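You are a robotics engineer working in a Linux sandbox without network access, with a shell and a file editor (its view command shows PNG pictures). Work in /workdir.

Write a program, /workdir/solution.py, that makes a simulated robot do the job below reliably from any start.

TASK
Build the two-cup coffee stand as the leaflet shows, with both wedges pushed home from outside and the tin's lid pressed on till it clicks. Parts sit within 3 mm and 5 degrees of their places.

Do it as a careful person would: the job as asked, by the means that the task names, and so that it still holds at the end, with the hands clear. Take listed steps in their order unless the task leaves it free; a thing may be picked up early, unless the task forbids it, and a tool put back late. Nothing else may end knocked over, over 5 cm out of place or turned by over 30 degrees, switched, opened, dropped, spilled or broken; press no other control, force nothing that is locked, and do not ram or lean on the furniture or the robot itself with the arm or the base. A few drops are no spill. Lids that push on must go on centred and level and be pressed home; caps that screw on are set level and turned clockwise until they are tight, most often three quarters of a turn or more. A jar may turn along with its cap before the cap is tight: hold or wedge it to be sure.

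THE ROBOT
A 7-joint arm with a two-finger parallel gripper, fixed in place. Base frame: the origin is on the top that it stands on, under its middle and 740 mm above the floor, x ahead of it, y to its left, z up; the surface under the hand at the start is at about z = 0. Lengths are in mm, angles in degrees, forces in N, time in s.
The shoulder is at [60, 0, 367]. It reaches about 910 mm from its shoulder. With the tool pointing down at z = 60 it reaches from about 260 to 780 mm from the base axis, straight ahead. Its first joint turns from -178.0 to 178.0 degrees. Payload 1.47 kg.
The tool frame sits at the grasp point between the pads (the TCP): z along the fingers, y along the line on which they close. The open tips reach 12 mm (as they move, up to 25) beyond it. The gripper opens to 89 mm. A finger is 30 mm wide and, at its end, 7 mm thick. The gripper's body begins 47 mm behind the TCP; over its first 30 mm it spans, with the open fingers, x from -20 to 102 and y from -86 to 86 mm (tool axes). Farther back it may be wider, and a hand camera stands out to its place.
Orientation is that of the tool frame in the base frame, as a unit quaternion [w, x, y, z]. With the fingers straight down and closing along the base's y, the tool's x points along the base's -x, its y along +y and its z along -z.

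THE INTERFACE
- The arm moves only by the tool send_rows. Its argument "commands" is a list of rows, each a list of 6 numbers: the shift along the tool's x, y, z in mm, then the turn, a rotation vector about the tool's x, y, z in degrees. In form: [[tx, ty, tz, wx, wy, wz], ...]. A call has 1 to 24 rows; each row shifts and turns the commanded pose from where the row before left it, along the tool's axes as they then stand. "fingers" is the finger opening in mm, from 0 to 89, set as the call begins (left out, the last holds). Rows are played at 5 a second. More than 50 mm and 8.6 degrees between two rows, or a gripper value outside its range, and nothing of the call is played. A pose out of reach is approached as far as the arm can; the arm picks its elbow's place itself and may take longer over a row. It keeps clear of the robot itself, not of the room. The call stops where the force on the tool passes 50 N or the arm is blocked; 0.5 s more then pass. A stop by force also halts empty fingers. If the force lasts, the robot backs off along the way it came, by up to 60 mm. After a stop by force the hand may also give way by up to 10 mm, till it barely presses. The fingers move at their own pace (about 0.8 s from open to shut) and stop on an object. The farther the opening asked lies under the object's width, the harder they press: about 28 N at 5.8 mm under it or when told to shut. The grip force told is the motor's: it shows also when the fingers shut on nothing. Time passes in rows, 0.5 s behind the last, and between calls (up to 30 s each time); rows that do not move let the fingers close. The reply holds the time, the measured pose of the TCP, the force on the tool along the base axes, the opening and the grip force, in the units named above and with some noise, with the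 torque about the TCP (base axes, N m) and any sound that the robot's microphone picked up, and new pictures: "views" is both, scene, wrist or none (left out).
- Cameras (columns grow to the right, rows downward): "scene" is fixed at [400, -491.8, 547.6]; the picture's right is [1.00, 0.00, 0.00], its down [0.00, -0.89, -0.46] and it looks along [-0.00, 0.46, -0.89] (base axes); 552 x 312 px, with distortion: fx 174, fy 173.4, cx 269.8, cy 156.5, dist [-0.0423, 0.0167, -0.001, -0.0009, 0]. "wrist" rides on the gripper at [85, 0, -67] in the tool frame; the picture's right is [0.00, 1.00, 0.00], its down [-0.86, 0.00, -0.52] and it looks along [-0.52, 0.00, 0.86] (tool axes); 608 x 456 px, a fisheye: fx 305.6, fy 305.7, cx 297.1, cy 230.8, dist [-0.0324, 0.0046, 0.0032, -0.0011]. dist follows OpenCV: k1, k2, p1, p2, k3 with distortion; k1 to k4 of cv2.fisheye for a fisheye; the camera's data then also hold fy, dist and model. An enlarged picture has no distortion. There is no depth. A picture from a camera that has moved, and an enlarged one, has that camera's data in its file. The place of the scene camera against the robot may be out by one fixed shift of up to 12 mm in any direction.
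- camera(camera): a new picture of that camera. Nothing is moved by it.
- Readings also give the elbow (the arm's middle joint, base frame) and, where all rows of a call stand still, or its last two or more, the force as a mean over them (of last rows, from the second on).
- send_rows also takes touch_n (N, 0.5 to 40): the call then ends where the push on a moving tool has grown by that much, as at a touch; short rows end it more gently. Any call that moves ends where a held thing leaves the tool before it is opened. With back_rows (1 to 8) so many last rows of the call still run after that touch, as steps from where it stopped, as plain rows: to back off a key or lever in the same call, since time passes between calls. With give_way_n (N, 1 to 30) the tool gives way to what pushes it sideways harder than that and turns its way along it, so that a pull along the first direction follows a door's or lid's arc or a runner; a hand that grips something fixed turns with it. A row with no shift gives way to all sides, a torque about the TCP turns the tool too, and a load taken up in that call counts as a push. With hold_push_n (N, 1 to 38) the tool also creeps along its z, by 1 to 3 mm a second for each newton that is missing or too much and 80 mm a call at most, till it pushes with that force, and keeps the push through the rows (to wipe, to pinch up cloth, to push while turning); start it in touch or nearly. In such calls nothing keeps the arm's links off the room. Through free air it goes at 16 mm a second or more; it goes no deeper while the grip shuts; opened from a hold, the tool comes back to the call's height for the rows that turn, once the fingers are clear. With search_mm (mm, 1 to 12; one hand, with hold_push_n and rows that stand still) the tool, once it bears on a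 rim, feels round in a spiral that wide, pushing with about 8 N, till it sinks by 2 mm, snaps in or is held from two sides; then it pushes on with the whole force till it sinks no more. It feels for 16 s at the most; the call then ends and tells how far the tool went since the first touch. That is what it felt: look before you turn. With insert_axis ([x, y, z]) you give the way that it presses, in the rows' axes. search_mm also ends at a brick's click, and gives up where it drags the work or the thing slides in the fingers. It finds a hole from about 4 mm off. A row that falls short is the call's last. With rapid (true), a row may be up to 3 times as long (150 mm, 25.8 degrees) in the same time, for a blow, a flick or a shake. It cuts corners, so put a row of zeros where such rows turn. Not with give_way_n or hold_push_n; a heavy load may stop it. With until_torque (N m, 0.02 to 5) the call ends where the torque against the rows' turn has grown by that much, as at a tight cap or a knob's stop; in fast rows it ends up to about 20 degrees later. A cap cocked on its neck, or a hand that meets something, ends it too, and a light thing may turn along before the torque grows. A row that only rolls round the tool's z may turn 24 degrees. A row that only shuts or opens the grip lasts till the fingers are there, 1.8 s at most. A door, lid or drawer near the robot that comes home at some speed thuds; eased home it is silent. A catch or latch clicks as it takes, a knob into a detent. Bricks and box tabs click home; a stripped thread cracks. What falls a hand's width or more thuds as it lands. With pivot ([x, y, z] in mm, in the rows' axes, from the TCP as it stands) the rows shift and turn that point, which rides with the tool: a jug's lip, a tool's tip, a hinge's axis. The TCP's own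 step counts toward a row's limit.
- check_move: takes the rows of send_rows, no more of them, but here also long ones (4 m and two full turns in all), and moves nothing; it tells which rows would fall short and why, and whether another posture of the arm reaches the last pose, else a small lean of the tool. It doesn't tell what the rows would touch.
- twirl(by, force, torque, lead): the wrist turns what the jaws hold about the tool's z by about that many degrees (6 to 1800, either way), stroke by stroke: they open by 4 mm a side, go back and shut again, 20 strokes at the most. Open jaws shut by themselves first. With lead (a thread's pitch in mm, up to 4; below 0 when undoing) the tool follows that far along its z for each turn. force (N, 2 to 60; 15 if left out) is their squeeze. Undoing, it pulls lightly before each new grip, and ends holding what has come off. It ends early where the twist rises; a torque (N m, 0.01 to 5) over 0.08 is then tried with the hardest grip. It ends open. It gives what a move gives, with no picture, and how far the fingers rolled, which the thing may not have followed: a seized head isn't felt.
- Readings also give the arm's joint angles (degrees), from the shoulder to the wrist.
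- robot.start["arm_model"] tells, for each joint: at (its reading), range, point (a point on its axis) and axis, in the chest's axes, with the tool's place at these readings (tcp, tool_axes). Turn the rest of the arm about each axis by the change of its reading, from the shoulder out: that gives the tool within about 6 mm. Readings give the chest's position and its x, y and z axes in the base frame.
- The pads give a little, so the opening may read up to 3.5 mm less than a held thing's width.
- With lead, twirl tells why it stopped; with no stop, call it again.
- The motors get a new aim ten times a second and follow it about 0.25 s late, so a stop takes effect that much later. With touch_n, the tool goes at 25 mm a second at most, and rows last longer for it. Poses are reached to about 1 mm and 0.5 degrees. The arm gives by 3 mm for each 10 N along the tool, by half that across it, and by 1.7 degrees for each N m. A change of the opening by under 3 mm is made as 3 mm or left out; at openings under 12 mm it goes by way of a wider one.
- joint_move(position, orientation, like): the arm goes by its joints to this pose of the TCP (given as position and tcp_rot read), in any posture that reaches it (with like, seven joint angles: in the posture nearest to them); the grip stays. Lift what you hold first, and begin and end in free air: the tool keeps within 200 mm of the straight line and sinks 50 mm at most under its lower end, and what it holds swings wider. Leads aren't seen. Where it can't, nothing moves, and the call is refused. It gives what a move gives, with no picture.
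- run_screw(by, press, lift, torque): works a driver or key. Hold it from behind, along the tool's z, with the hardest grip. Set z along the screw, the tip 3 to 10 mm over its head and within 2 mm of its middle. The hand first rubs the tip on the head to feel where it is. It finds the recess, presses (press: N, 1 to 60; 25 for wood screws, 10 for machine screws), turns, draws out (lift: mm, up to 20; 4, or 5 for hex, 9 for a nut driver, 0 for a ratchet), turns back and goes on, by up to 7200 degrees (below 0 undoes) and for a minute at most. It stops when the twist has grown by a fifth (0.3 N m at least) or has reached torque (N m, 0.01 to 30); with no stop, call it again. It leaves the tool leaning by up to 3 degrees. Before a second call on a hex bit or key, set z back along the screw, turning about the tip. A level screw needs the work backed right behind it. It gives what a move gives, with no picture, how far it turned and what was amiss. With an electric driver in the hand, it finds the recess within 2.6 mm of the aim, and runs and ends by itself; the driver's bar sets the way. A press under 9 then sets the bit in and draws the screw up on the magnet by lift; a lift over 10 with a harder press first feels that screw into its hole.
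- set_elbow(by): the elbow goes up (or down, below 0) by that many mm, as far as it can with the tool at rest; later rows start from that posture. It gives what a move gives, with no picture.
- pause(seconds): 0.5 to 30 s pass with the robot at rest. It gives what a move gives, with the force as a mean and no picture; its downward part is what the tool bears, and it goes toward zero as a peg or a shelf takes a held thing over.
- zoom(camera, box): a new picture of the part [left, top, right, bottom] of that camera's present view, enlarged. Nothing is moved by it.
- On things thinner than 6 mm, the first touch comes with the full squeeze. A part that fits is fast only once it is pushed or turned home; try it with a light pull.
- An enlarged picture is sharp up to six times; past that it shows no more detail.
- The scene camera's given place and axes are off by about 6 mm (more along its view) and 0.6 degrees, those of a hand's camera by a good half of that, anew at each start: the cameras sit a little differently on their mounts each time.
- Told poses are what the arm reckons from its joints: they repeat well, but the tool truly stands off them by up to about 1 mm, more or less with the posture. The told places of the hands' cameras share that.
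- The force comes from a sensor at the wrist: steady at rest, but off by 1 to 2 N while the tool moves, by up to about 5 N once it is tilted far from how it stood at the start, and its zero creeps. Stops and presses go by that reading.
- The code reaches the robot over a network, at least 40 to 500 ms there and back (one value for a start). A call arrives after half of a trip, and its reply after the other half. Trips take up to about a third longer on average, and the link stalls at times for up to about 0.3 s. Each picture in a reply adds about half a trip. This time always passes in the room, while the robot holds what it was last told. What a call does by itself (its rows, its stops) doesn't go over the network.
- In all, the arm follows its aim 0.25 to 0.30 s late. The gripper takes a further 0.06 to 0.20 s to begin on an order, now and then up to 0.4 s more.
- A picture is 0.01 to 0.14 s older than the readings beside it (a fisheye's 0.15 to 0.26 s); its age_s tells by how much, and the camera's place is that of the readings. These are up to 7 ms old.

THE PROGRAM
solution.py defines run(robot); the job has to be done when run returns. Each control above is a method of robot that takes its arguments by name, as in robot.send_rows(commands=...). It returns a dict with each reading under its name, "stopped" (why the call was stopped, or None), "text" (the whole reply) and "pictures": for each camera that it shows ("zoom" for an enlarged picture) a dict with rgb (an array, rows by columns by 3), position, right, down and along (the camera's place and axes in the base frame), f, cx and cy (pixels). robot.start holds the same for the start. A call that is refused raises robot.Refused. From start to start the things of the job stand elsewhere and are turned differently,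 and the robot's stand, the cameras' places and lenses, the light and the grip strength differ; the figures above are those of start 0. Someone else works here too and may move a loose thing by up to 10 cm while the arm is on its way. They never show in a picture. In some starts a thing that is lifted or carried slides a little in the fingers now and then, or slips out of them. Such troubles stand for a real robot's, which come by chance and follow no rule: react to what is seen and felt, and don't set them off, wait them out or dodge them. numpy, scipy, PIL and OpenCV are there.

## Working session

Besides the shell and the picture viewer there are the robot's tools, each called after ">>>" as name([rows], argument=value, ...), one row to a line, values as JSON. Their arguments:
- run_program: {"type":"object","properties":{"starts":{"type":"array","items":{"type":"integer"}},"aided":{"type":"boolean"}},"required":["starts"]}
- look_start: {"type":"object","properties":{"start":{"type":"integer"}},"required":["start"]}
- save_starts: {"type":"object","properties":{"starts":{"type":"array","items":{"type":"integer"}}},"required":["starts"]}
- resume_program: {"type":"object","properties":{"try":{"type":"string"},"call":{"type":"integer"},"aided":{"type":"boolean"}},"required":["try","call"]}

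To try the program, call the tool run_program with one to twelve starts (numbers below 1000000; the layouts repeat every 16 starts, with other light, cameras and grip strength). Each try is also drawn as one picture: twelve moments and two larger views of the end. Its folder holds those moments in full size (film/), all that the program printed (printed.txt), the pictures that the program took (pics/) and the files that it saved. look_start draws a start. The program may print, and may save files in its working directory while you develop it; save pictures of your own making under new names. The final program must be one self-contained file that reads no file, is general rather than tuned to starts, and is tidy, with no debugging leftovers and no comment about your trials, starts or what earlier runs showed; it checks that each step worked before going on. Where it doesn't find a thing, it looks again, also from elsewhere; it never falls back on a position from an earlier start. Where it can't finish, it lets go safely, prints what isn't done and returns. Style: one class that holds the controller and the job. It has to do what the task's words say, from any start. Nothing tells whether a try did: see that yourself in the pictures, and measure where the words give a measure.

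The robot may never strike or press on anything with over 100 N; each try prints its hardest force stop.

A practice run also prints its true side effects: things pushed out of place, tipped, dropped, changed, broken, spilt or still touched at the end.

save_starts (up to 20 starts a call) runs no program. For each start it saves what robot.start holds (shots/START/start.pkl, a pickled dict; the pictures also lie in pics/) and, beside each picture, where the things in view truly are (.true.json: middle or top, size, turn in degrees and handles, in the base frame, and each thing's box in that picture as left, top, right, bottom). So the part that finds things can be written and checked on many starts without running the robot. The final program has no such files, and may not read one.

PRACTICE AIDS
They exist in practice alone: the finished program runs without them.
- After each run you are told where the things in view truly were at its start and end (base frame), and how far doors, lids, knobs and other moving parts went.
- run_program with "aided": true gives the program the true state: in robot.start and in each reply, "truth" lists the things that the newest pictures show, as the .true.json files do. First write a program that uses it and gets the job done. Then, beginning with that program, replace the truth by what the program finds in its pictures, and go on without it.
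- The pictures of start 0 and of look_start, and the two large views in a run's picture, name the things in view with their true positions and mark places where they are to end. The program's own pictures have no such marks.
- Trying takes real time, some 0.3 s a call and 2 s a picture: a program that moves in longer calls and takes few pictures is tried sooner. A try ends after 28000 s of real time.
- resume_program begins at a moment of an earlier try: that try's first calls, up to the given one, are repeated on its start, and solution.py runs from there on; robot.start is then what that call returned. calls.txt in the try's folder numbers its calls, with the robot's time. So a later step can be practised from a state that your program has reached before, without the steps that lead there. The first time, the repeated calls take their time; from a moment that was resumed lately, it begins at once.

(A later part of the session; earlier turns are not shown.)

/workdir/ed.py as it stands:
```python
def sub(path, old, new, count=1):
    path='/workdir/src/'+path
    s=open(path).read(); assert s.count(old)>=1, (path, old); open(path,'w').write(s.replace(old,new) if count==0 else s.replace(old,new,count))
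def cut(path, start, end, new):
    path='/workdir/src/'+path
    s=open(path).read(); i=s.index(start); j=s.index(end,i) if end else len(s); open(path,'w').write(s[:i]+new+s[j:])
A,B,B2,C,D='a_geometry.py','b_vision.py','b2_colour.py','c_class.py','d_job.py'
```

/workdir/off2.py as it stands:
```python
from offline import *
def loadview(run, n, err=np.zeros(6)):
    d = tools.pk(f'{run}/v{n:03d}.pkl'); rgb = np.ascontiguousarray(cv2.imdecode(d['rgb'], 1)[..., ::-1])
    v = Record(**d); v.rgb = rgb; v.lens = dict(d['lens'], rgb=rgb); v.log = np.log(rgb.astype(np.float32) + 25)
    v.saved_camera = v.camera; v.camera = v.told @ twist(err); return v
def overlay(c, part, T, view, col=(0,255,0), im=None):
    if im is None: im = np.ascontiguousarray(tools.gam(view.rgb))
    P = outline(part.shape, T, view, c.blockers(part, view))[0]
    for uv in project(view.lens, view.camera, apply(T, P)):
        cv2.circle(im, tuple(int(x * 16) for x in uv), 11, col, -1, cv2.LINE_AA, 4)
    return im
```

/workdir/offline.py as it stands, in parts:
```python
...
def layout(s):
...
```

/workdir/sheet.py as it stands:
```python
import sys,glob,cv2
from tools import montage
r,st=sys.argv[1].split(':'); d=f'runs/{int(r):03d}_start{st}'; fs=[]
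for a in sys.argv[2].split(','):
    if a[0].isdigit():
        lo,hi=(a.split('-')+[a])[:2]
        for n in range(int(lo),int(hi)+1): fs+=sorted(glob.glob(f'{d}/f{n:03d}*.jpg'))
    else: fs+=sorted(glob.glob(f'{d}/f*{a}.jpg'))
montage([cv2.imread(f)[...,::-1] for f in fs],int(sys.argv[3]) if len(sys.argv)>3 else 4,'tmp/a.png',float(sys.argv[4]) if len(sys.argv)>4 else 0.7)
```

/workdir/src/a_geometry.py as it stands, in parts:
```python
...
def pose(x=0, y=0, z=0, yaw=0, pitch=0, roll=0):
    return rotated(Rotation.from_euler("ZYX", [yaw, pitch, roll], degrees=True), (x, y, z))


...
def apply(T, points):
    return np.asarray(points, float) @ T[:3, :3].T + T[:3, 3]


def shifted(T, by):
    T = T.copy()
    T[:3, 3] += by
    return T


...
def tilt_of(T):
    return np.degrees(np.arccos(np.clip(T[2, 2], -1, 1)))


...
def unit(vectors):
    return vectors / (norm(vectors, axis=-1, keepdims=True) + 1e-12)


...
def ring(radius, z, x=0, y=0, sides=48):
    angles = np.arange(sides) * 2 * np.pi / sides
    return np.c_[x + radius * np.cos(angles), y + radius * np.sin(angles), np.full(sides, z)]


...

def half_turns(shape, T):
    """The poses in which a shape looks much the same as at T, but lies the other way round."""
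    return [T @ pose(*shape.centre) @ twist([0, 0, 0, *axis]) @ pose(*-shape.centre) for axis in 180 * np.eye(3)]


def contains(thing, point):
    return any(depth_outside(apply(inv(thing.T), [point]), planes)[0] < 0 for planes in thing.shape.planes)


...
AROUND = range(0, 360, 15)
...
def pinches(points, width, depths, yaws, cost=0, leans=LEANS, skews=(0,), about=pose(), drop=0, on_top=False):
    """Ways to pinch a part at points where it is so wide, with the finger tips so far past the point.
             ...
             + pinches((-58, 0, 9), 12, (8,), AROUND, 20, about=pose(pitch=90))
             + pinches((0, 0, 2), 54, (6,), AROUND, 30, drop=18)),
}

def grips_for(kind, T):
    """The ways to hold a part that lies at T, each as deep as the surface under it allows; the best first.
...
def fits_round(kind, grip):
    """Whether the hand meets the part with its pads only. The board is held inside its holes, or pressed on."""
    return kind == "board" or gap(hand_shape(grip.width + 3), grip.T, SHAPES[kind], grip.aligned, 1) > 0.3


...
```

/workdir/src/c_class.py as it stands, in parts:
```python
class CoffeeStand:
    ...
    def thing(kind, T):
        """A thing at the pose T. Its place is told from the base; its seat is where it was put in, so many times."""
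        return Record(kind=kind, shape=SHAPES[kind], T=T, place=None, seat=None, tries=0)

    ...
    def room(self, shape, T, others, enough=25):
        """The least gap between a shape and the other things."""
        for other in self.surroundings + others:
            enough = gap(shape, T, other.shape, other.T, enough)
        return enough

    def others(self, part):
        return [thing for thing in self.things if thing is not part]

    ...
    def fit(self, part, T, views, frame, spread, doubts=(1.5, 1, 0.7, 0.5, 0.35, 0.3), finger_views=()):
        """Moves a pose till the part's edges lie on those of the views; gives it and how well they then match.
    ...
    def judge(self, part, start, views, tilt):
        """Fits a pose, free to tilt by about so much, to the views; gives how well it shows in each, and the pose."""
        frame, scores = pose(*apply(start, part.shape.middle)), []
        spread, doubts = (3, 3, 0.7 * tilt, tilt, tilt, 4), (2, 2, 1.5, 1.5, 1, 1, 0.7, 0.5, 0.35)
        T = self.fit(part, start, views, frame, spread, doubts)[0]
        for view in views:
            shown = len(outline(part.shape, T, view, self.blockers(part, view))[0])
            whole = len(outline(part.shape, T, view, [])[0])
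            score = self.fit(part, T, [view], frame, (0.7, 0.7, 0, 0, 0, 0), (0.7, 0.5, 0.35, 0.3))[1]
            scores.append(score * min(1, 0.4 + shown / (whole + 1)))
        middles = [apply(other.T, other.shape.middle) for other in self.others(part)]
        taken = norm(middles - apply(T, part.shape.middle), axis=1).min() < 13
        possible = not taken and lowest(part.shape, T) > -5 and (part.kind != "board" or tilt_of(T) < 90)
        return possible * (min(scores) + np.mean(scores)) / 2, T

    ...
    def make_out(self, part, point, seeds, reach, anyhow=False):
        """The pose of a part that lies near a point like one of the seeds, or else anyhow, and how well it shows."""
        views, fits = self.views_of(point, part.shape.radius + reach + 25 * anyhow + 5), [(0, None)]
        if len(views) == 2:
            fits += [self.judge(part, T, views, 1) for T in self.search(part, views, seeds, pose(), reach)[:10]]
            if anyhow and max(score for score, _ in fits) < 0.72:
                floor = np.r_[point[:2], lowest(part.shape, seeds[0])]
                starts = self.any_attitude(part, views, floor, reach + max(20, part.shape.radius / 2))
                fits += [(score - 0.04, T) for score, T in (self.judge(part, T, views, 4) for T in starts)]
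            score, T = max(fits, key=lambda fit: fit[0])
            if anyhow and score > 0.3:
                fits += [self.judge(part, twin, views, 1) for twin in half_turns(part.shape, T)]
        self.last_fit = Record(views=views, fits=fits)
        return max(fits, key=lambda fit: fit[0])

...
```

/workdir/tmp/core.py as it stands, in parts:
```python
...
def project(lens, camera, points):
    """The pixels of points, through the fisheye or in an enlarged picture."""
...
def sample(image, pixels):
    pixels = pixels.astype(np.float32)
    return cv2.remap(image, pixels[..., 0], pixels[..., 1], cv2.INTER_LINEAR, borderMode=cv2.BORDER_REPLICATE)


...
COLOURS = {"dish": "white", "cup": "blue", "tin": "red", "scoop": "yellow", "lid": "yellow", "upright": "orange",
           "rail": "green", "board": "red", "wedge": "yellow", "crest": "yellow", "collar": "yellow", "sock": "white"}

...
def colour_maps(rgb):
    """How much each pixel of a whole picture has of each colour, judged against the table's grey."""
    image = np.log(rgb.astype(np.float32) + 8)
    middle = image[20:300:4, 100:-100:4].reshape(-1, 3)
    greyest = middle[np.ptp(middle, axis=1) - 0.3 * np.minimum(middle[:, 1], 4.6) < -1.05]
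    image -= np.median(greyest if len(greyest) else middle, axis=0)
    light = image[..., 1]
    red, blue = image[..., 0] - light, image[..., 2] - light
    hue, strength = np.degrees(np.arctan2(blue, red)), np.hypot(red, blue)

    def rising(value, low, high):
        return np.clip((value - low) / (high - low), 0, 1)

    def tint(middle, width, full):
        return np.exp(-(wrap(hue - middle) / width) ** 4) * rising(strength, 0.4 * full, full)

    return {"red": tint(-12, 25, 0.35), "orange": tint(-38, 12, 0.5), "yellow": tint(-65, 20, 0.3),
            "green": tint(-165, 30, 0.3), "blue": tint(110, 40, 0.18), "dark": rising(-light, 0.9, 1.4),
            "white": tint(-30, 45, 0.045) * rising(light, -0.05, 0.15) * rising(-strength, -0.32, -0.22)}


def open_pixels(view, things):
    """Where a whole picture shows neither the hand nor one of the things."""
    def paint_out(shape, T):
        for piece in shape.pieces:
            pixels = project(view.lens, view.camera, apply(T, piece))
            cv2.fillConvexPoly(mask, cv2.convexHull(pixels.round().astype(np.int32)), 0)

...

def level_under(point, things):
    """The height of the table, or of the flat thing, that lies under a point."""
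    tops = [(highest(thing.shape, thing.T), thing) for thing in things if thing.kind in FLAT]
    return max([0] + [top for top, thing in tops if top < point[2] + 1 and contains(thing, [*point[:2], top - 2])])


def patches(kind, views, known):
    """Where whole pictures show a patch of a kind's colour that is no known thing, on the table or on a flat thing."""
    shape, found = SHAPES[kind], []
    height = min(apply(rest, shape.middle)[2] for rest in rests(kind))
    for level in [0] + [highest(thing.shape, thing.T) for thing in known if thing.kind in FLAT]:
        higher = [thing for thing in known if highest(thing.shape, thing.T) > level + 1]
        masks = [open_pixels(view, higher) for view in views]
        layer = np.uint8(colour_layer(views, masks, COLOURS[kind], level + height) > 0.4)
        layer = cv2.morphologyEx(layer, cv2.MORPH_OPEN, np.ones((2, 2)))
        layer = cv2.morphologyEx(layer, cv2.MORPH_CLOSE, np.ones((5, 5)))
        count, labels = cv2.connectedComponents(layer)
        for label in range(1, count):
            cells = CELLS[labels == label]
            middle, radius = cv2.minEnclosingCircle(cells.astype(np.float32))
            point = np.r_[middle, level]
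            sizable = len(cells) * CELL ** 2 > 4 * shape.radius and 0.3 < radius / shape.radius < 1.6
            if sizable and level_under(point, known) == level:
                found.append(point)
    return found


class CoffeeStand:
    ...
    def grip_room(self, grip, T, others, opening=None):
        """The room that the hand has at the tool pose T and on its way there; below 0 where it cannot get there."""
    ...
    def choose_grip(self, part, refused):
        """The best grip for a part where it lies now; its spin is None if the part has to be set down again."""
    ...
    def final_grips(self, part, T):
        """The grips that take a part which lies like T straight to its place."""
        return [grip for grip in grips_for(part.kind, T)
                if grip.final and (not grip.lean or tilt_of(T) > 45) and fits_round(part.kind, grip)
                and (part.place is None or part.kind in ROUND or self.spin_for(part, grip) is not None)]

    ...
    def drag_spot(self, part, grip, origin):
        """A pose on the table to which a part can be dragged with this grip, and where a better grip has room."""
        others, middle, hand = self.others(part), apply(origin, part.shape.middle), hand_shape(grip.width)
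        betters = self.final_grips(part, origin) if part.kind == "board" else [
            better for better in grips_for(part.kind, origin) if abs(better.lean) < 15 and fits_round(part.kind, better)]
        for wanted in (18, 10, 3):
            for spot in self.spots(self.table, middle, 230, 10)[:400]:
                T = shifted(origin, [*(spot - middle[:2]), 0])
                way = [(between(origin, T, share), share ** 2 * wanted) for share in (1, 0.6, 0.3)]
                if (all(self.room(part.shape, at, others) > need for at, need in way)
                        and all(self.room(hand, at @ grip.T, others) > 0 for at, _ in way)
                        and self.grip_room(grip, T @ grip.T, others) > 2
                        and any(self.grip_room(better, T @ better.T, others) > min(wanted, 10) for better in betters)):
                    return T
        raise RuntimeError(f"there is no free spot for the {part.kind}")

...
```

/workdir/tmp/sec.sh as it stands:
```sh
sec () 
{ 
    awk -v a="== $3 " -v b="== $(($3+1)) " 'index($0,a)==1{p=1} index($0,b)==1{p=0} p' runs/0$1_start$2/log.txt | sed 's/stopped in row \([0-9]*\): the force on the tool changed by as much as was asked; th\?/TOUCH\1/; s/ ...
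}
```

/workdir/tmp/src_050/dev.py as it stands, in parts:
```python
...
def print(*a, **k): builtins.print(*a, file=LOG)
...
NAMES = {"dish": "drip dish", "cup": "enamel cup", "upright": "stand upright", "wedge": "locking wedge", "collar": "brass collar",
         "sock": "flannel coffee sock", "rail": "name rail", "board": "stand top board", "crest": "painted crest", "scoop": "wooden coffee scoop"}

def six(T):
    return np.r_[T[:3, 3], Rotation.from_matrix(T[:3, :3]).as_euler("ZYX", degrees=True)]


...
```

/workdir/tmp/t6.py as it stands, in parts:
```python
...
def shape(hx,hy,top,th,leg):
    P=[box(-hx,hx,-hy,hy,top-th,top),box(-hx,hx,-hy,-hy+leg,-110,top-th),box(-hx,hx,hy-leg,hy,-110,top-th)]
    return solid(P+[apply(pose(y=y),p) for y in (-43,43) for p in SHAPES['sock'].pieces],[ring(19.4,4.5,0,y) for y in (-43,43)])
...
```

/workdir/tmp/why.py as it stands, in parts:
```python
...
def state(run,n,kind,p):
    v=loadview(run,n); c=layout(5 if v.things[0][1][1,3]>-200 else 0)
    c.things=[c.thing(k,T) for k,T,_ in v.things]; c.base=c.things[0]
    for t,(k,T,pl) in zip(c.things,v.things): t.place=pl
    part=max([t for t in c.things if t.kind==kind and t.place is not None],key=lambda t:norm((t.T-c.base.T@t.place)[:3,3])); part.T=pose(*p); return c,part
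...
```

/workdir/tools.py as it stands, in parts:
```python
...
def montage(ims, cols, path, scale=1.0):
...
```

```bash
cd /workdir && cat > tmp/t2.py <<'E'
import sys; sys.path.insert(0,'/workdir'); sys.path.insert(0,'/workdir/tmp')
from why import *
c,part=state('runs/050_start40',160,'crest',[420,-169,9,179,59,-3])
g=c.choose_grip(part,set()); print(g.number,six(part.T@g.T)); o=c.others(part)
print('room',c.room(part.shape,part.T,o))
for dx in (10,20,30,40,60):
    T=shifted(part.T,[dx,0,0])
    B=[b for b in grips_for('crest',part.T) if abs(b.lean)<15 and fits_round('crest',b)]
    print(dx,c.room(part.shape,T,o),c.grip_room(g,T@g.T,o),[(b.number,round(c.grip_room(b,T@b.T,o))) for b in B])
print([(b.number,b.lean,b.width,fits_round('crest',b)) for b in grips_for('crest',part.T)])
# tin flip
c=layout(0); V=[loadview('runs/050_start27',k) for k in (91,92)]
for v in V: v.camera=v.saved_camera
c.things=[c.thing(k,T) for k,T,p in V[0].things]; part=[t for t in c.things if t.kind=='tin'][0]
T=pose(24.2,-374.4,27.3,-175.7,89.3,-177.7)
print([round(c.judge(part,X,V,1)[0],2) for X in [T]+half_turns(part.shape,T)])
E
python tmp/t2.py
```

```text
(180, 20) [ 397.34 -169.87   58.6    -0.     20.    180.  ]
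room -0.9898594024699321
10 4.047624763297506 0.714423129636188 [(53, -1), (67, -1)]
20 10.532400354534673 -1 [(53, -1), (67, -1)]
30 19.085298013353892 -1 [(53, -1), (67, -1)]
40 25 -1 [(53, -1), (67, -1)]
60 12.897823049259955 -1 [(53, -14), (67, -14)]
[(52, 0, 83, np.False_), (53, -12, 83, np.True_), (65, 0, 83, np.False_), (55, -22, 83, True), (67, 12, 83, np.True_), (57, -30, 83, True), (69, 22, 83, True), (59, -38, 83, True), (71, 30, 83, True), (61, -46, 83, True), (73, 38, 83, True), (63, -54, 83, True), (75, 46, 83, True), (64, -62, 83, True), (54, 12, 83, np.False_), (56, 22, 83, np.False_), (66, -12, 83, np.False_), (58, 30, 83, np.False_), (68, -22, 83, np.False_), (60, 38, 83, np.False_), (70, -30, 83, np.False_), (62, 46, 83, np.False_), (72, -38, 83, np.False_), (74, -46, 83, np.False_), (76, -54, 83, np.False_), (77, -62, 83, np.False_)]
[np.float64(0.69), np.float64(0.6), np.float64(0.59), np.float64(0.69)]
```

```bash
cd /workdir && grep -h -A1 "grip tin" runs/0[3-5]*/log.txt /dev/null | grep -v "^--" | paste - - | grep -v "lean 0" | cut -c1-150; grep -n "grip tin" runs/0[3-5]*/log.txt | grep -v "lean 0" | cut -c1-100; grep -h "make_out.* tin " runs/0[3-5]*/log.txt | grep -v "] 1 ->" | cut -c1-140
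```

```text
 grip tin #173 lean 22 yaw 164 spin None room 25.0	 v88 tin ok 0.66 at [ 116.  -404.8   61.3  178.9    0.3 -179.9] d [-1.1  0.4  0.  -0.  -0.  -0.3]
 grip tin #181 lean -62 yaw 90 spin 0 room 25.0	 v94 tin ok 0.75 at [ 166.6 -441.2   24.1 -136.3  -45.2   88.7] d [-0.1  0.1 -1.3 -0.3 -0.3 -0. ]
 grip tin #25 lean -62 yaw 28 spin 0 room 13.5	 v93 tin ok 0.53 at [  23.8 -374.1   27.3 -174.6   89.3 -177.7] d [ 0.   0.4 -0.4 -1.  -0.  -0. ]
runs/050_start20/log.txt:145: grip tin #173 lean 22 yaw 164 spin None room 25.0
runs/050_start20/log.txt:154: grip tin #181 lean -62 yaw 90 spin 0 room 25.0
runs/050_start27/log.txt:142: grip tin #25 lean -62 yaw 28 spin 0 room 13.5
 make_out v[79, 80] tin at [ 188. -415.   31.] 1  -> False 0.50 [ 188.3 -415.1    0.     1.1    0.     0. ]  cpu 0
 make_out v[82, 83] tin at [ 207. -405.   27.] 63 [0.92, 0.89, 0.44, 0.43, 0.17, 0.14, 0.15, 0.19, 0.23, 0.18] -> True 0.92 [ 201.9 -411.6  
 make_out v[78, 79] tin at [ 190. -401.   31.] 1  -> True 0.66 [ 201.3 -390.3    0.5    0.    -1.1    1.3]  TRUE[ 0.3  0.  -0.5] y t0/2 cpu 
 make_out v[80, 81] tin at [ 114. -399.   27.] 63 -> 0.70 [  83.1 -404.7   27.  -166.2   89.4 -175.3]  cpu 17
 make_out v[86, 87] tin at [ 117. -399.   27.] 63 -> 0.73 [ 114.8 -405.2   61.3  178.7    0.3 -179.9]  cpu 3
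 make_out v[92, 93] tin at [ 147. -415.   27.] 63 -> 0.69 [ 165.6 -440.4   24.1 -135.8  -45.2   88.7]  cpu 16
 make_out v[91, 92] tin at [  56. -370.   27.] 63 -> 0.70 [  24.2 -374.4   27.3 -175.7   89.3 -177.7]  cpu 16
 make_out v[109, 110] tin at [ 261. -209.   55.] 63 -> 0.75 [ 297.5 -171.7   90.6  -14.2   -1.2  175.9]  cpu 16
 make_out v[74, 75] tin at [ 151. -364.   27.] 63 -> 0.94 [ 152.3 -368.8    0.1   -0.5    0.3    0.6]  cpu 3
```

```bash
cd /workdir && source tmp/sec.sh; sec 50 20 5 60 150 | tail -38; python sheet.py 50:20 80-98 5 0.42
```

```text
TEST DROP tin 0.26 [ 224.77 -374.24 127.7 0.97 0. 0. ]
 #327 t544.4 {'fingers': 66.1} p[224.9, -374.6, 182.6] F[0.0, 0.1, 0.0] w65.9/0.2 {'heard': 'thud'}
TROUBLE 329 548.3 the tin slipped out of the fingers
 v74 base ok 0.87 at [ 317.1 -249.9 27.8 -0.5 0. 0. ] d [ 1.9 0.9 -0. -0. 0. -0.4]
FIND AGAIN tin [ 201.18 -373.98 0. 0.97 0. 0. ] near [ 224.77 -374.63 152.6 ]
 make_out v[75, 76] tin at [ 201. -374. 31.] 1 -> 0.01 [ 209.7 -373.8 0. 0.9 0. -0. ] cpu 1
 make_out v[77, 78] tin at [ 292. -376. 51.] 1 -> 0.09 [ 295.3 -377.2 19.8 -0.6 0.1 0. ] cpu 0
 make_out v[80, 81] tin at [ 114. -399. 27.] 63 -> 0.70 [ 83.1 -404.7 27. -166.2 89.4 -175.3] cpu 17
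FOUND [ 83.14 -404.66 26.96 -166.23 89.38 -175.29]
 grip tin #156 lean 0 yaw -171 spin None room 25.0
 v82 tin ok 0.47 at [ 83. -404.9 27. -166.4 89.4 -175.3] d [ 0. -0.2 -0.2 0.1 0. 0. ]
 v83 tin ok 0.41 at [ 82.6 -404.9 27. -166.6 89.4 -175.3] d [ 0. 0.1 -0.4 0.3 0. 0. ]
 spot [ 126.75 -402.04 11.67 8.62 25.62 -0.06] 0.1
 v84 held tin 0.50 0.56 at [ 51.3 -413.6 47.7 8.7 22.4 -0.1] d [ 0.7 -2. -0.1 0. -0. -3. ]
 #365 t628.9 {'touch_n': 3} p[137.5, -400.3, 56.5] F[-0.5, 0.0, 0.4] w53.1/27.4 TOUCH5 
FIND AGAIN tin [ 126.91 -402.06 11.67 8.62 25.62 -0.06] near [ 140.16 -400.02 39.63]
 make_out v[86, 87] tin at [ 117. -399. 27.] 63 -> 0.73 [ 114.8 -405.2 61.3 178.7 0.3 -179.9] cpu 3
FOUND [ 114.84 -405.19 61.27 178.68 0.33 -179.91]
 grip tin #173 lean 22 yaw 164 spin None room 25.0
 v88 tin ok 0.66 at [ 116. -404.8 61.3 178.9 0.3 -179.9] d [-1.1 0.4 0. -0. -0. -0.3]
 v89 tin ok 0.87 at [ 116.4 -405.2 61.3 178.9 0.3 -179.9] d [-0.4 -0.4 0. 0. 0. 0. ]
 spot [ 161.44 -442.25 31.94 27.09 74.31 -107.47] 0.2
 v90 held tin 0.82 0.86 at [ 206.3 -467.9 69.1 27.8 74.4 -107.1] d [-1.3 0. -0.1 -0. 0. -0. ]
 #396 t691.5 {'touch_n': 3} p[137.9, -417.8, 31.9] F[0.3, -0.2, 0.7] w53.6/27.8 TOUCH6 
FIND AGAIN tin [ 161.37 -441.75 31.94 27.09 74.31 -107.47] near [ 139.93 -419.5 29.43]
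 make_out v[92, 93] tin at [ 147. -415. 27.] 63 -> 0.69 [ 165.6 -440.4 24.1 -135.8 -45.2 88.7] cpu 16
FOUND [ 165.61 -440.4 24.06 -135.84 -45.19 88.73]
 grip tin #181 lean -62 yaw 90 spin 0 room 25.0
 v94 tin ok 0.75 at [ 166.6 -441.2 24.1 -136.3 -45.2 88.7] d [-0.1 0.1 -1.3 -0.3 -0.3 -0. ]
 v95 tin ok 0.53 at [ 166.2 -441.2 24.1 -136.5 -45.2 88.7] d [ 0.2 -0.2 0.3 -0.2 -0.2 -0. ]
 v96 held tin 0.62 0.77 at [ 295.9 -374.4 74.7 -0.5 -1.2 0.4] d [ 1.6 -3.1 0.1 0.1 -0.1 -1.2]
 v97 base ok 0.76 at [ 317.3 -249.6 27.8 -0.5 -0. -0. ] d [ 0.1 0.3 -0. -0. -0. -0. ]
 #431 t767.3 {'touch_n': 4} p[306.9, -371.6, 74.5] F[0.0, -0.5, 0.2] w52.0/27.2 TOUCH7 
 before press [ 0.12 -0.03 1.6 -0.05 -0.23 -0.15]
 #432 t768.9 {'touch_n': 8} p[307.3, -371.5, 74.5] F[0.1, -0.1, 0.4] w52.0/27.5 TOUCH4 
 after press [ 0.52 0.07 1.6 -0.05 -0.23 -0.15]
 v98 tin ok 0.97 at [ 292.2 -375.4 19.9 -0.6 0. 0.1] d [-0. 0.1 0.1 0.1 0. -0.1]
 SEATED tin [-0. 0.1 0.1 0.1 0. -0.1] nominal [-0.02 0.07 0.15] []
```

View /workdir/tmp/a.png

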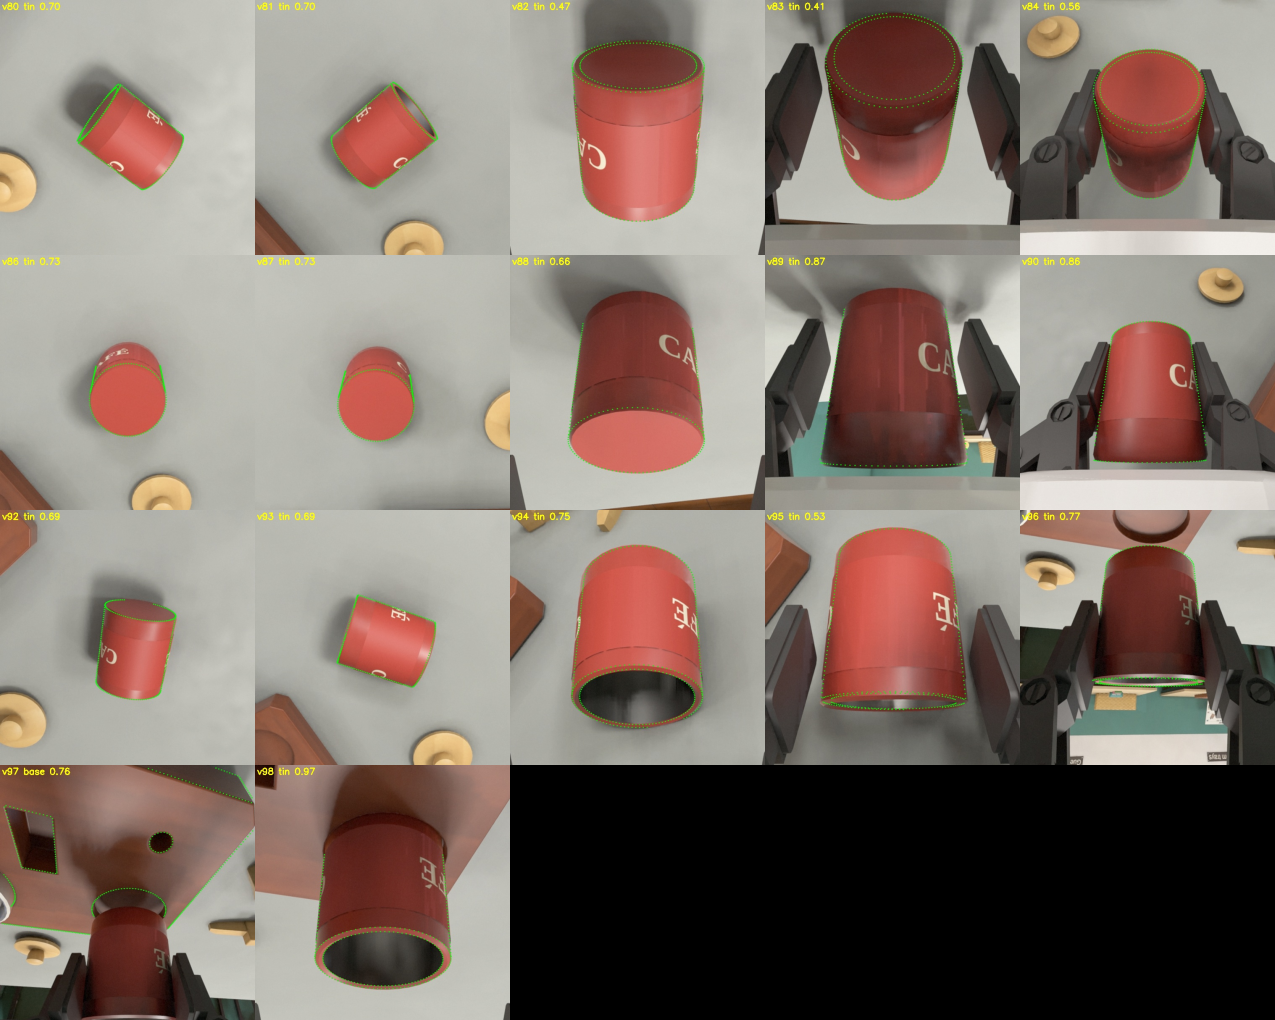

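```bash
cd /workdir && python - <<'E'
from ed import *
cut(A,'def half_turns(','def contains(','')
sub(C,'''            score, T = max(fits, key=lambda fit: fit[0])
            if anyhow and score > 0.3:
                fits += [self.judge(part, twin, views, 1) for twin in half_turns(part.shape, T)]
''','')
sub(C,'''        T = self.fit(part, start, views, frame, spread, doubts)[0]
''','''        T = self.fit(part, start, views, frame, spread, doubts)[0]
        if part.kind == "tin" and mouth_is_red(T, views):
            T = T @ pose(z=62, pitch=180)
''')
sub(B2,'''def level_under(point, things):''','''def mouth_is_red(T, views):
    """Whether a tin lies the other way round than at T. Its outline is the same, but only its bottom is red."""
    votes = 0
    for view, (z, side) in product(views, ((0, -1), (62, 1))):
        end = apply(T, ring(8, z))
        facing = side * unit(view.camera[:3, 3] - end.mean(0)) @ T[:3, 2]
        red = sample(colour_maps(view.rgb)["red"], project(view.lens, view.camera, end[None])).mean()
        votes += max(0, facing - 0.1) * side * (red - 0.5)
    return votes > 0


def level_under(point, things):''')
sub(D,'''        betters = self.final_grips(part, origin) if part.kind == "board" else [
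            better for better in grips_for(part.kind, origin) if abs(better.lean) < 15 and fits_round(part.kind, better)]
''','''        betters = self.final_grips(part, origin)
        if tilt_of(origin) > 10:
            betters = [any_grip for any_grip in grips_for(part.kind, origin)
                       if abs(any_grip.lean) < 15 and fits_round(part.kind, any_grip)]
''')
E
cat > tmp/t3.py <<'E'
import sys; sys.path.insert(0,'/workdir'); sys.path.insert(0,'/workdir/tmp')
from why import *
for run,ns,p,want in (('27',(91,92),(24.2,-374.4,27.3,-175.7,89.3,-177.7),1),('27',(104,105),(291.5,-375.6,19.6),1),('20',(80,81),(83.1,-404.7,27.,-166.2,89.4,-175.3),1),('20',(86,87),(114.8,-405.2,61.3,178.7,0.3,-179.9),0),('20',(92,93),(165.6,-440.4,24.1,-135.8,-45.2,88.7),0),('40',(74,75),(152.3,-368.8,0.1),0)):
    V=[loadview('runs/050_start'+run,k) for k in ns]
    for v in V: v.camera=v.saved_camera
    T=pose(*p); o=[]
    for view, (z, side) in product(V, ((0, -1), (62, 1))):
        end = apply(T, ring(8, z)); facing = side * unit(view.camera[:3, 3] - end.mean(0)) @ T[:3, 2]
        if facing>0: o.append((z,round(facing,2),round(float(sample(colour_maps(view.rgb)["red"], project(view.lens, view.camera, end[None])).mean()),2)))
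    print(run,ns,want,mouth_is_red(T,V),mouth_is_red(T@pose(z=62,pitch=180),V),[tuple(map(float,x)) for x in o])
E
python tmp/t3.py
```

```text
27 (91, 92) 1 True False [(62.0, 0.12, 0.98), (0.0, 0.15, 0.0)]
27 (104, 105) 1 True False [(62.0, 0.92, 0.96), (62.0, 0.92, 1.0)]
20 (80, 81) 1 True False [(62.0, 0.11, 1.0), (0.0, 0.16, 0.0)]
20 (86, 87) 0 False True [(0.0, 0.93, 1.0), (0.0, 0.93, 1.0)]
20 (92, 93) 0 False True [(0.0, 0.24, 0.99), (0.0, 0.0, 0.99)]
40 (74, 75) 0 False True [(62.0, 0.6, 0.0), (62.0, 0.45, 1.0)]
```

```bash
cd /workdir && python - <<'E'
from ed import *
sub(C,'''        if part.kind == "tin" and mouth_is_red(T, views):
            T = T @ pose(z=62, pitch=180)
''','')
sub(C,'''        return possible * (min(scores)''','''        if part.kind == "tin" and mouth_is_red(T, views):
            T = T @ pose(z=62, pitch=180)
        return possible * (min(scores)''')
sub(B2,'max(0, facing - 0.1)','max(0, facing - 0.05)')
E
python sheet.py 50:40 74-75 2 0.7
```

```text
(no output)
```

View /workdir/tmp/a.png

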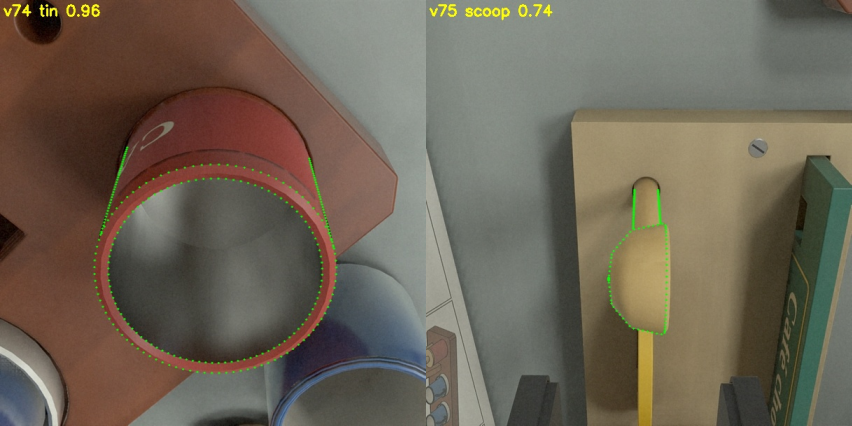

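```bash
cd /workdir && source tmp/sec.sh; grep -n "TEST DROP sock" runs/0[3-5]*/log.txt | cut -c1-130; sec 50 29 17 24 170; sec 50 30 17 20 170 | tail -15; ls runs/050_start29/film | head -20
```

```text
runs/039_start34/log.txt:405:TEST DROP sock 0.55 [ 371.93 -336.73  355.08   -0.12    0.11   -0.  ]
runs/039_start35/log.txt:473:TEST DROP sock 0.55 [ 370.37 -336.58  336.8    -0.07   -0.      0.  ]
runs/039_start36/log.txt:371:TEST DROP sock 0.55 [ 370.27 -336.48  356.7    -0.08    0.      0.  ]
runs/050_start27/log.txt:585:TEST DROP sock 0.49 [ 381.09 -360.79  347.7    -0.15   -0.     -0.11]
runs/050_start29/log.txt:411:TEST DROP sock 0.0 [ 461.31 -541.62  255.7     0.08    0.      0.34]
runs/050_start30/log.txt:380:TEST DROP sock 0.0 [ 461.35 -542.08  255.8    -0.08   -0.      0.  ]
runs/050_start40/log.txt:395:TEST DROP sock 0.0 [ 460.73 -541.56  279.9    -0.15    0.      0.  ]
== 17 sock: call 1087 t 1780.6 cpu 253
 v193 collar ok 1.00 at [ 296.8 -168.3 190.7 29.9 -0.1 0.4] d [ 0.9 1.5 -0. 0. 0. 0. ] TRUE[ 0.2 -1.6 -0.2] y t0/0
 grip sock #0 lean 0 yaw -180 spin 0 room 11.0
 v194 sock ok 0.96 at [ 460.9 -541.7 110. 0. 0. 0. ] d [ 1.1 -0.6 0. 0. 0. -0. ] TRUE[-1.4 -0.3 -0. ] y0 t0/0
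 v195 sock ok 0.81 at [ 460.9 -541.8 110. -0. 0. 0. ] d [-0. -0.1 -0. 0. 0. -0.1] TRUE[-1.4 -0.2 -0. ] y0 t0/0
TEST DROP sock 0.0 [ 461.31 -541.62 255.7 0.08 0. 0.34]
TROUBLE 1105 1812.3 the sock slipped out of the fingers
 v196 base ok 0.99 at [ 314.8 -249.4 27.8 0.1 0. 0. ] d [0.5 0.4 0. 0. 0. 0.1]
FIND AGAIN sock [ 460.91 -541.79 110. -0.03 0. 0. ] near [ 401.04 -541.74 241.7 ]
 make_out v[197, 198] sock at [ 434. -542. 72.] 1 -> 0.10 [ 458. -545.8 109.8 -0.1 0.1 -0.1] TRUE[ 1.6 -82.1 0.1] y0 t0/0 cpu 0
 make_out v[200, 201] sock at [ -95. -549. 11.] 1430 -> 0.11 [-124. -471.7 25.6 89.3 2.3 80. ] TRUE[ 594.8 -130. 52. ] y-89 t0/80 cpu 63
 make_out v[202, 203] sock at [ -94. -694. 11.] 1430 -> 0.14 [-135.8 -659.8 26.4 170.6 54.5 70.3] TRUE[549.2 71.3 31.5] y-171 t0/79 cpu 60
 make_out v[205, 206] sock at [ 401. -542. 11.] 1430 -> 0.59 [ 459.4 -627.6 111.9 -69.1 1.2 -0.7] TRUE[-16.2 -25.7 -2.5] y69 t0/1 cpu 57
FOUND [ 459.39 -627.61 111.92 -69.12 1.15 -0.7 ]
 grip sock #13 lean 0 yaw 111 spin 0 room 2.9
 v208 sock ok 0.57 at [ 460. -628.5 111.9 -70.1 1.2 -0.7] d [ 1. 0.2 0. 0. 0. -0.9] TRUE[-17.2 -25. -2.5] y70 t0/1
 v209 sock ok 0.50 at [ 460.3 -628.7 111.9 -69.9 1.2 -0.7] d [ 0.3 0.2 0. -0. -0. 0.2] TRUE[-17.5 -24.8 -2.5] y70 t0/1
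FIND AGAIN sock [ 460.29 -628.69 111.92 -69.91 1.15 -0.7 ] near [ 450.5 -603.24 74.47]
 make_out v[210, 211] sock at [ 450. -603. 74.] 1 -> 0.63 [ 459.7 -627.4 111.1 -70. 1.7 -0.7] TRUE[-16.8 -26.3 -1.9] y70 t0/2 cpu 1
FOUND [ 459.68 -627.44 111.11 -69.96 1.67 -0.68]
 grip sock #13 lean 0 yaw 110 spin 0 room 2.6
 v212 sock ok 0.65 at [ 460.3 -628.8 111.1 -79.8 1.7 -0.7] d [ 1.5 0.2 0. 0.3 0.1 -9.8] TRUE[-22. -26.3 -1.9] y80 t0/2
 v213 sock ok 0.48 at [ 460.2 -628.8 111.1 -79.7 1.7 -0.7] d [ 0. -0.2 -0. -0. -0. 0.1] TRUE[-21.8 -26.2 -1.9] y80 t0/2
FIND AGAIN sock [ 460.18 -628.84 111.11 -79.74 1.67 -0.68] near [ 454.83 -601.77 73.9 ]
TEST DROP sock 0.0 [ 461.35 -542.08 255.8 -0.08 -0. 0. ]
TROUBLE 983 1681.7 the sock slipped out of the fingers
 v183 base ok 0.98 at [ 315.5 -249.3 27.8 -0. 0. 0. ] d [ 0.2 0.8 -0. -0. 0. 0.1]
FIND AGAIN sock [ 461.25 -542.09 110. -0.08 -0. 0. ] near [ 401.24 -541.9 240.9 ]
 make_out v[184, 185] sock at [ 435. -542. 72.] 1 -> 0.10 [ 461. -546.1 110. -0.1 -0. -0.1] TRUE[ -1.5 -81.9 0. ] y0 t0/0 cpu 0
 make_out v[188, 189] sock at [ 401. -542. 11.] 1430 -> 0.55 [ 460.3 -628.1 111.3 -103.2 1.2 -1.9] TRUE[-32.3 -26.8 -1.9] y103 t0/2 cpu 50
 make_out v[191, 192] sock at [ 564. -145. 11.] 1430 -> 0.34 [ 539.5 -119.4 26.3 85.7 -17.2 -78.5] TRUE[ -37.9 -396.8 44.7] y-86 t163/79 cpu 54
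 make_out v[197, 198] sock at [ 300. -281. 213.] 1430 -> 0.29 [ 305.4 -260.1 216.1 117.1 0.2 156. ] TRUE[ 233.3 -251.3 -194.9] y-117 t163/156 cpu 58
 make_out v[199, 200] sock at [ 296. -193. 213.] 1430 -> 0.24 [ 294.1 -174.4 216.4 110.5 0.2 -156. ] TRUE[ 219.2 -348.4 -195.2] y-110 t163/156 cpu 67
 make_out v[201, 202] sock at [ -96. -780. 11.] 1430 -> 0.18 [-133.5 -795.6 26.2 175.9 7.3 -78.9] TRUE[536.7 132.4 49.7] y-176 t0/79 cpu 63
 make_out v[203, 204] sock at [-105. -180. 11.] 1430 -> 0.17 [-122. -128.9 24. 91.6 -11.1 -107.4] TRUE[ 518. -472. 41.9] y-92 t0/107 cpu 59
FOUND [ 460.28 -628.08 111.27 -103.15 1.21 -1.85]
 grip sock #13 lean 0 yaw 77 spin 0 room 1.9
 v205 sock ok 0.58 at [ 460.3 -628.5 111.3 -97.9 1.2 -1.9] d [ 0.4 0.1 0. -0.1 -0.2 5.3] TRUE[-29.8 -26.7 -1.9] y98 t0/2
 v206 sock ok 0.42 at [ 460.3 -628.7 111.3 -97.8 1.2 -1.9] d [ 0.2 0. 0. -0. -0. 0.1] TRUE[-29.8 -26.5 -1.9] y98 t0/2
00_0s.png
01_52s.png
02_169s.png
03_263s.png
04_425s.png
05_801s.png
06_992s.png
07_1355s.png
08_1674s.png
09_2079s.png
10_2860s.png
11_3047s.png
```

```bash
cd /workdir && python - <<'E'
from ed import *
sub(C,'''        middles = [apply(other.T, other.shape.middle) for other in self.others(part)]
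        taken = norm(middles - apply(T, part.shape.middle), axis=1).min() < 13
''','''        centres = [apply(other.T, other.shape.centre) for other in self.others(part)]
        taken = norm(centres - apply(T, part.shape.centre), axis=1).min() < 10
''')
E
cat > tmp/t4.py <<'E'
import sys; sys.path.insert(0,'/workdir'); sys.path.insert(0,'/workdir/tmp')
from why import *
ims=[]
for run,ns in (('29',(199,204)),('30',(186,187))):
    for n in ns:
        v=loadview('runs/050_start'+run,n); v.camera=v.saved_camera; v.colours=colour_maps(v.rgb)
        c,part=state('runs/050_start'+run,n,'sock',[0,0,0])
        m=open_pixels(v,c.others(part))
        print(run,n,patches('sock',[v],c.others(part)),[(t['centre'],t['size'],t['yaw'],t['tilt']) for t in v.truth if 'coffee sock' in t['name']])
        ims+=[tools.gam(v.rgb),np.uint8(np.dstack([v.colours['white']*255,v.colours['white']*m*255,(1-m)*120]))]
tools.montage(ims,4,'tmp/a.png',0.6)
E
python tmp/t4.py
```

```text
29 199 [array([ -93.75, -696.25,    0.  ]), array([ -96.25, -555.  ,    0.  ])] [([556.0, -539.0, 50.0], [54.0, 107.0, 106.0], -91.0, 171), ([433.0, -628.0, 72.0], [54.0, 107.0, 106.0], -90.0, 0)]
29 204 [] [([556.0, -539.0, 50.0], [54.0, 107.0, 106.0], -91.0, 171), ([433.0, -628.0, 72.0], [54.0, 107.0, 106.0], -90.0, 0)]
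30 186 [] [([537.0, -542.0, 56.0], [54.0, 107.0, 106.0], -90.0, 163), ([433.0, -628.0, 72.0], [54.0, 107.0, 106.0], -90.0, 0)]
30 187 [] [([537.0, -542.0, 56.0], [54.0, 107.0, 106.0], -90.0, 163), ([433.0, -628.0, 72.0], [54.0, 107.0, 106.0], -90.0, 0)]
```

View /workdir/tmp/a.png

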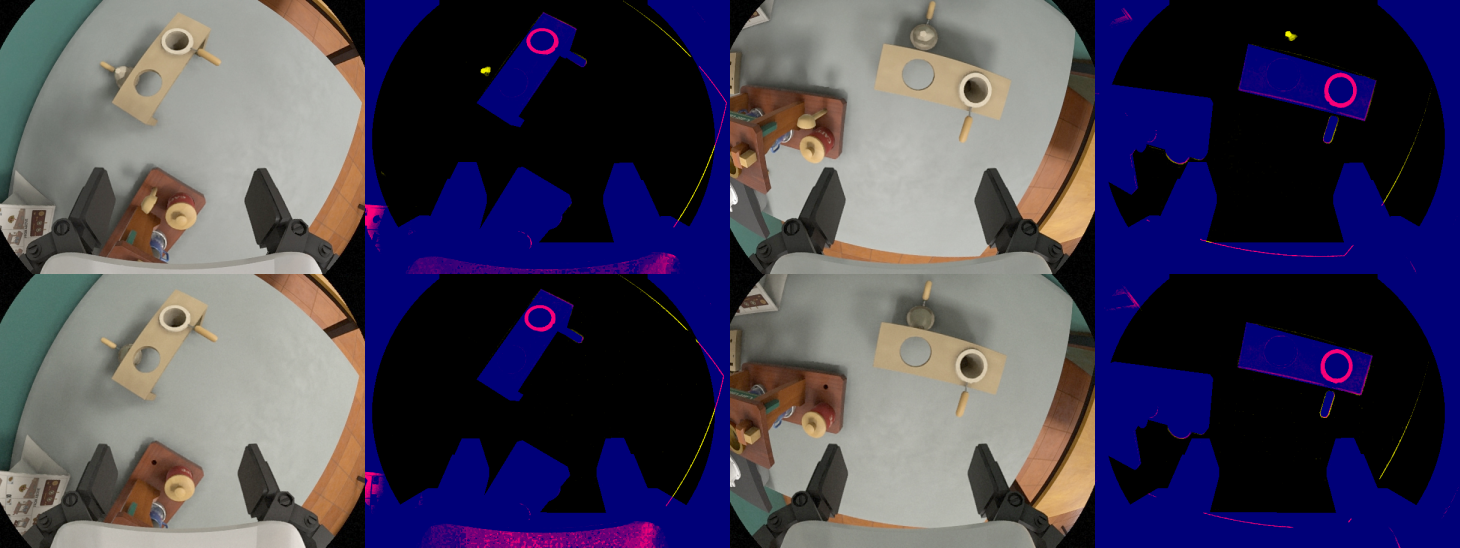

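```bash
cd /workdir && python - <<'E'
from ed import *
sub(B2,'''            "white": tint(-30, 45, 0.045)''','''            "cream": tint(-52, 35, 0.09),
            "white": tint(-30, 45, 0.045)''')
sub(B2,'"sock": "white"}','"sock": "cream"}')
sub(A,'''             + pinches((0, 0, 2), 54, (6,), AROUND, 30, drop=18)),''','''             + pinches((0, 0, 2), 54, (6,), AROUND, 30, drop=18)
             + pinches((0, 0, -66), 30, (12,), AROUND, 90)),''')
E
sed -i "s/colours\['white'\]/colours['cream']/g; s/(('29',(199,204)),('30',(186,187)))/(('29',(199,204,207)),('30',(186,187,190)))/" tmp/t4.py; python tmp/t4.py
```

```text
29 199 [array([ 386.25, -300.  ,    0.  ]), array([ 493.75, -746.25,    0.  ]), array([629.02, -88.48,   0.  ]), array([ 347.78, -305.  ,   27.8 ]), array([ 463.09, -578.45,  110.  ])] [([556.0, -539.0, 50.0], [54.0, 107.0, 106.0], -91.0, 171), ([433.0, -628.0, 72.0], [54.0, 107.0, 106.0], -90.0, 0)]
29 204 [array([ 516.76, -593.75,    0.  ]), array([ 286.25, -303.75,   27.8 ]), array([ 476.89, -579.4 ,  110.  ])] [([556.0, -539.0, 50.0], [54.0, 107.0, 106.0], -91.0, 171), ([433.0, -628.0, 72.0], [54.0, 107.0, 106.0], -90.0, 0)]
29 207 [array([ 243.75, -260.  ,    0.  ]), array([ 323.75, -372.5 ,   27.8 ]), array([ 260.01, -283.48,   27.8 ]), array([ 457.5 , -583.75,  110.  ])] [([556.0, -539.0, 50.0], [54.0, 107.0, 106.0], -91.0, 171), ([433.0, -628.0, 72.0], [54.0, 107.0, 106.0], -90.0, 0)]
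30 186 [array([ 388.75, -320.  ,    0.  ]), array([ 326.25, -313.19,   27.8 ]), array([ 462.45, -578.75,  110.  ])] [([537.0, -542.0, 56.0], [54.0, 107.0, 106.0], -90.0, 163), ([433.0, -628.0, 72.0], [54.0, 107.0, 106.0], -90.0, 0)]
30 187 [array([ 476.64, -580.  ,  110.  ]), array([ 367.5 , -312.5 ,  202.16])] [([537.0, -542.0, 56.0], [54.0, 107.0, 106.0], -90.0, 163), ([433.0, -628.0, 72.0], [54.0, 107.0, 106.0], -90.0, 0)]
30 190 [array([ 247.5 , -263.75,    0.  ]), array([ 388.75, -362.5 ,    0.  ]), array([ 505.  , -713.75,    0.  ]), array([ 593.75, -137.5 ,    0.  ]), array([ 322.5, -377.5,   27.8]), array([ 275.99, -287.04,   27.8 ]), array([ 458.75, -583.75,  110.  ])] [([537.0, -542.0, 56.0], [54.0, 107.0, 106.0], -90.0, 163), ([433.0, -628.0, 72.0], [54.0, 107.0, 106.0], -90.0, 0)]
```

View /workdir/tmp/a.png

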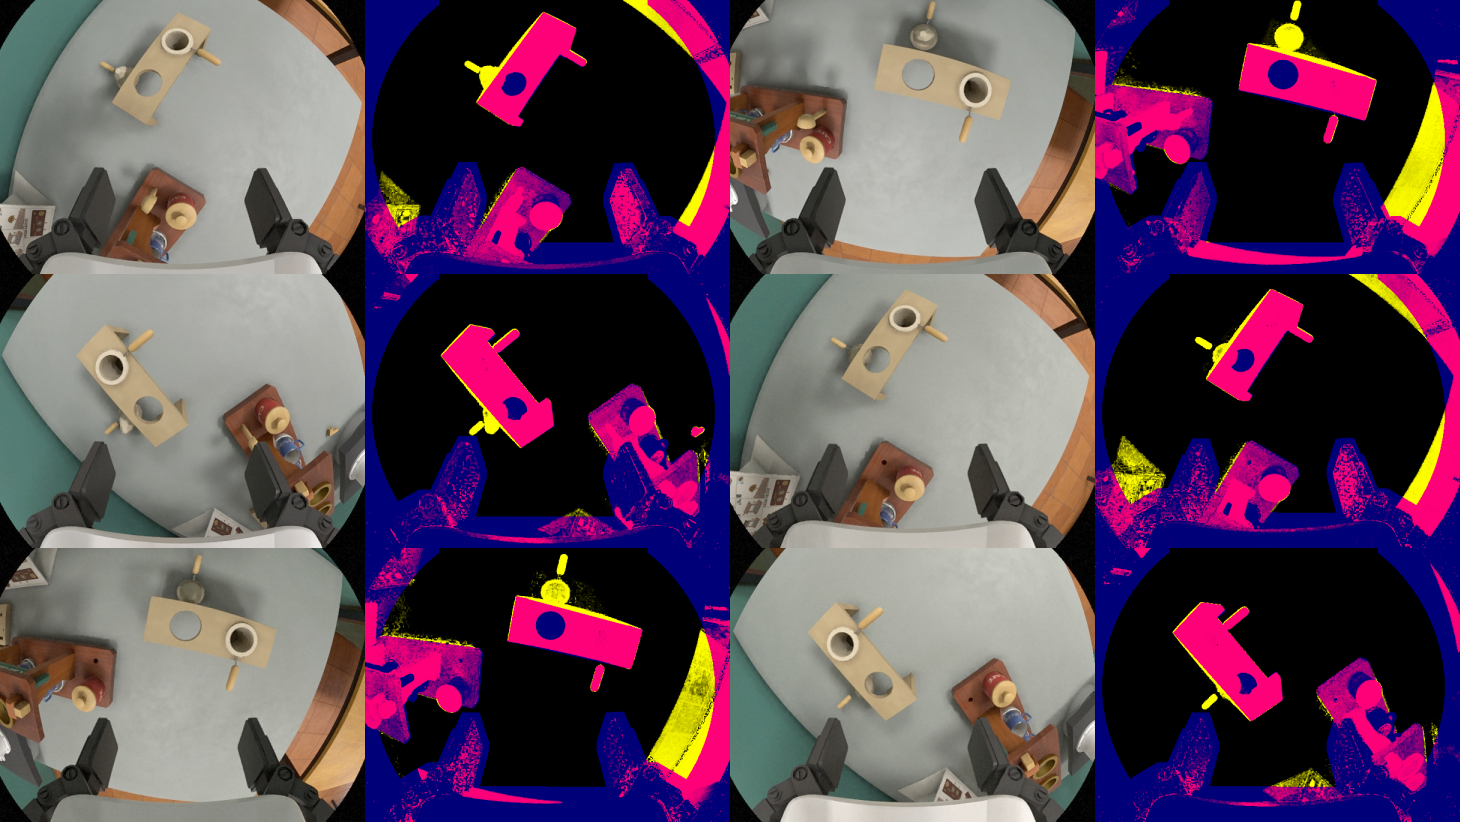

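```bash
cd /workdir && python - <<'E'
from ed import *
sub(B2,'''            pixels = project(view.lens, view.camera, apply(T, piece))
''','''            halfway = (piece[:, None] + piece[::1 + len(piece) // 20]).reshape(-1, 3) / 2
            pixels = project(view.lens, view.camera, apply(T, np.vstack([piece, halfway])))
''')
sub(B2,'masks = [open_pixels(view, higher) for view in views]','masks = [cv2.erode(open_pixels(view, higher), np.ones((5, 5))) for view in views]')
sub(B2,'tint(-52, 35, 0.09)','tint(-58, 28, 0.1)')
E
python tmp/t4.py | cut -c1-260 | sed 's/array//g; s/  */ /g'
```

```text
29 199 [([-123.15, -613.33, 0. ]), ([ 576.82, -537.5 , 0. ]), ([606.92, -96.86, 0. ]), ([ 462.39, -578.47, 110. ])] [([556.0, -539.0, 50.0], [54.0, 107.0, 106.0], -91.0, 171), ([433.0, -628.0, 72.0], [54.0, 107.0, 106.0], -90.0
29 204 [([ 562.82, -537.5 , 0. ]), ([ 377.5 , -163.75, 27.8 ]), ([ 476.89, -579.4 , 110. ])] [([556.0, -539.0, 50.0], [54.0, 107.0, 106.0], -91.0, 171), ([433.0, -628.0, 72.0], [54.0, 107.0, 106.0], -90.0, 0)]
29 207 [([ 581.77, -536.25, 0. ]), ([ 458.75, -583.75, 110. ])] [([556.0, -539.0, 50.0], [54.0, 107.0, 106.0], -91.0, 171), ([433.0, -628.0, 72.0], [54.0, 107.0, 106.0], -90.0, 0)]
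30 186 [([ 576.25, -540. , 0. ]), ([ 623.81, -105.13, 0. ]), ([ 462.75, -579.01, 110. ])] [([537.0, -542.0, 56.0], [54.0, 107.0, 106.0], -90.0, 163), ([433.0, -628.0, 72.0], [54.0, 107.0, 106.0], -90.0, 0)]
30 187 [([ 558.21, -540. , 0. ]), ([ 376.36, -175.99, 27.8 ]), ([ 476.64, -580. , 110. ])] [([537.0, -542.0, 56.0], [54.0, 107.0, 106.0], -90.0, 163), ([433.0, -628.0, 72.0], [54.0, 107.0, 106.0], -90.0, 0)]
30 190 [([ 586.7 , -538.75, 0. ]), ([ 458.75, -583.75, 110. ])] [([537.0, -542.0, 56.0], [54.0, 107.0, 106.0], -90.0, 163), ([433.0, -628.0, 72.0], [54.0, 107.0, 106.0], -90.0, 0)]
```

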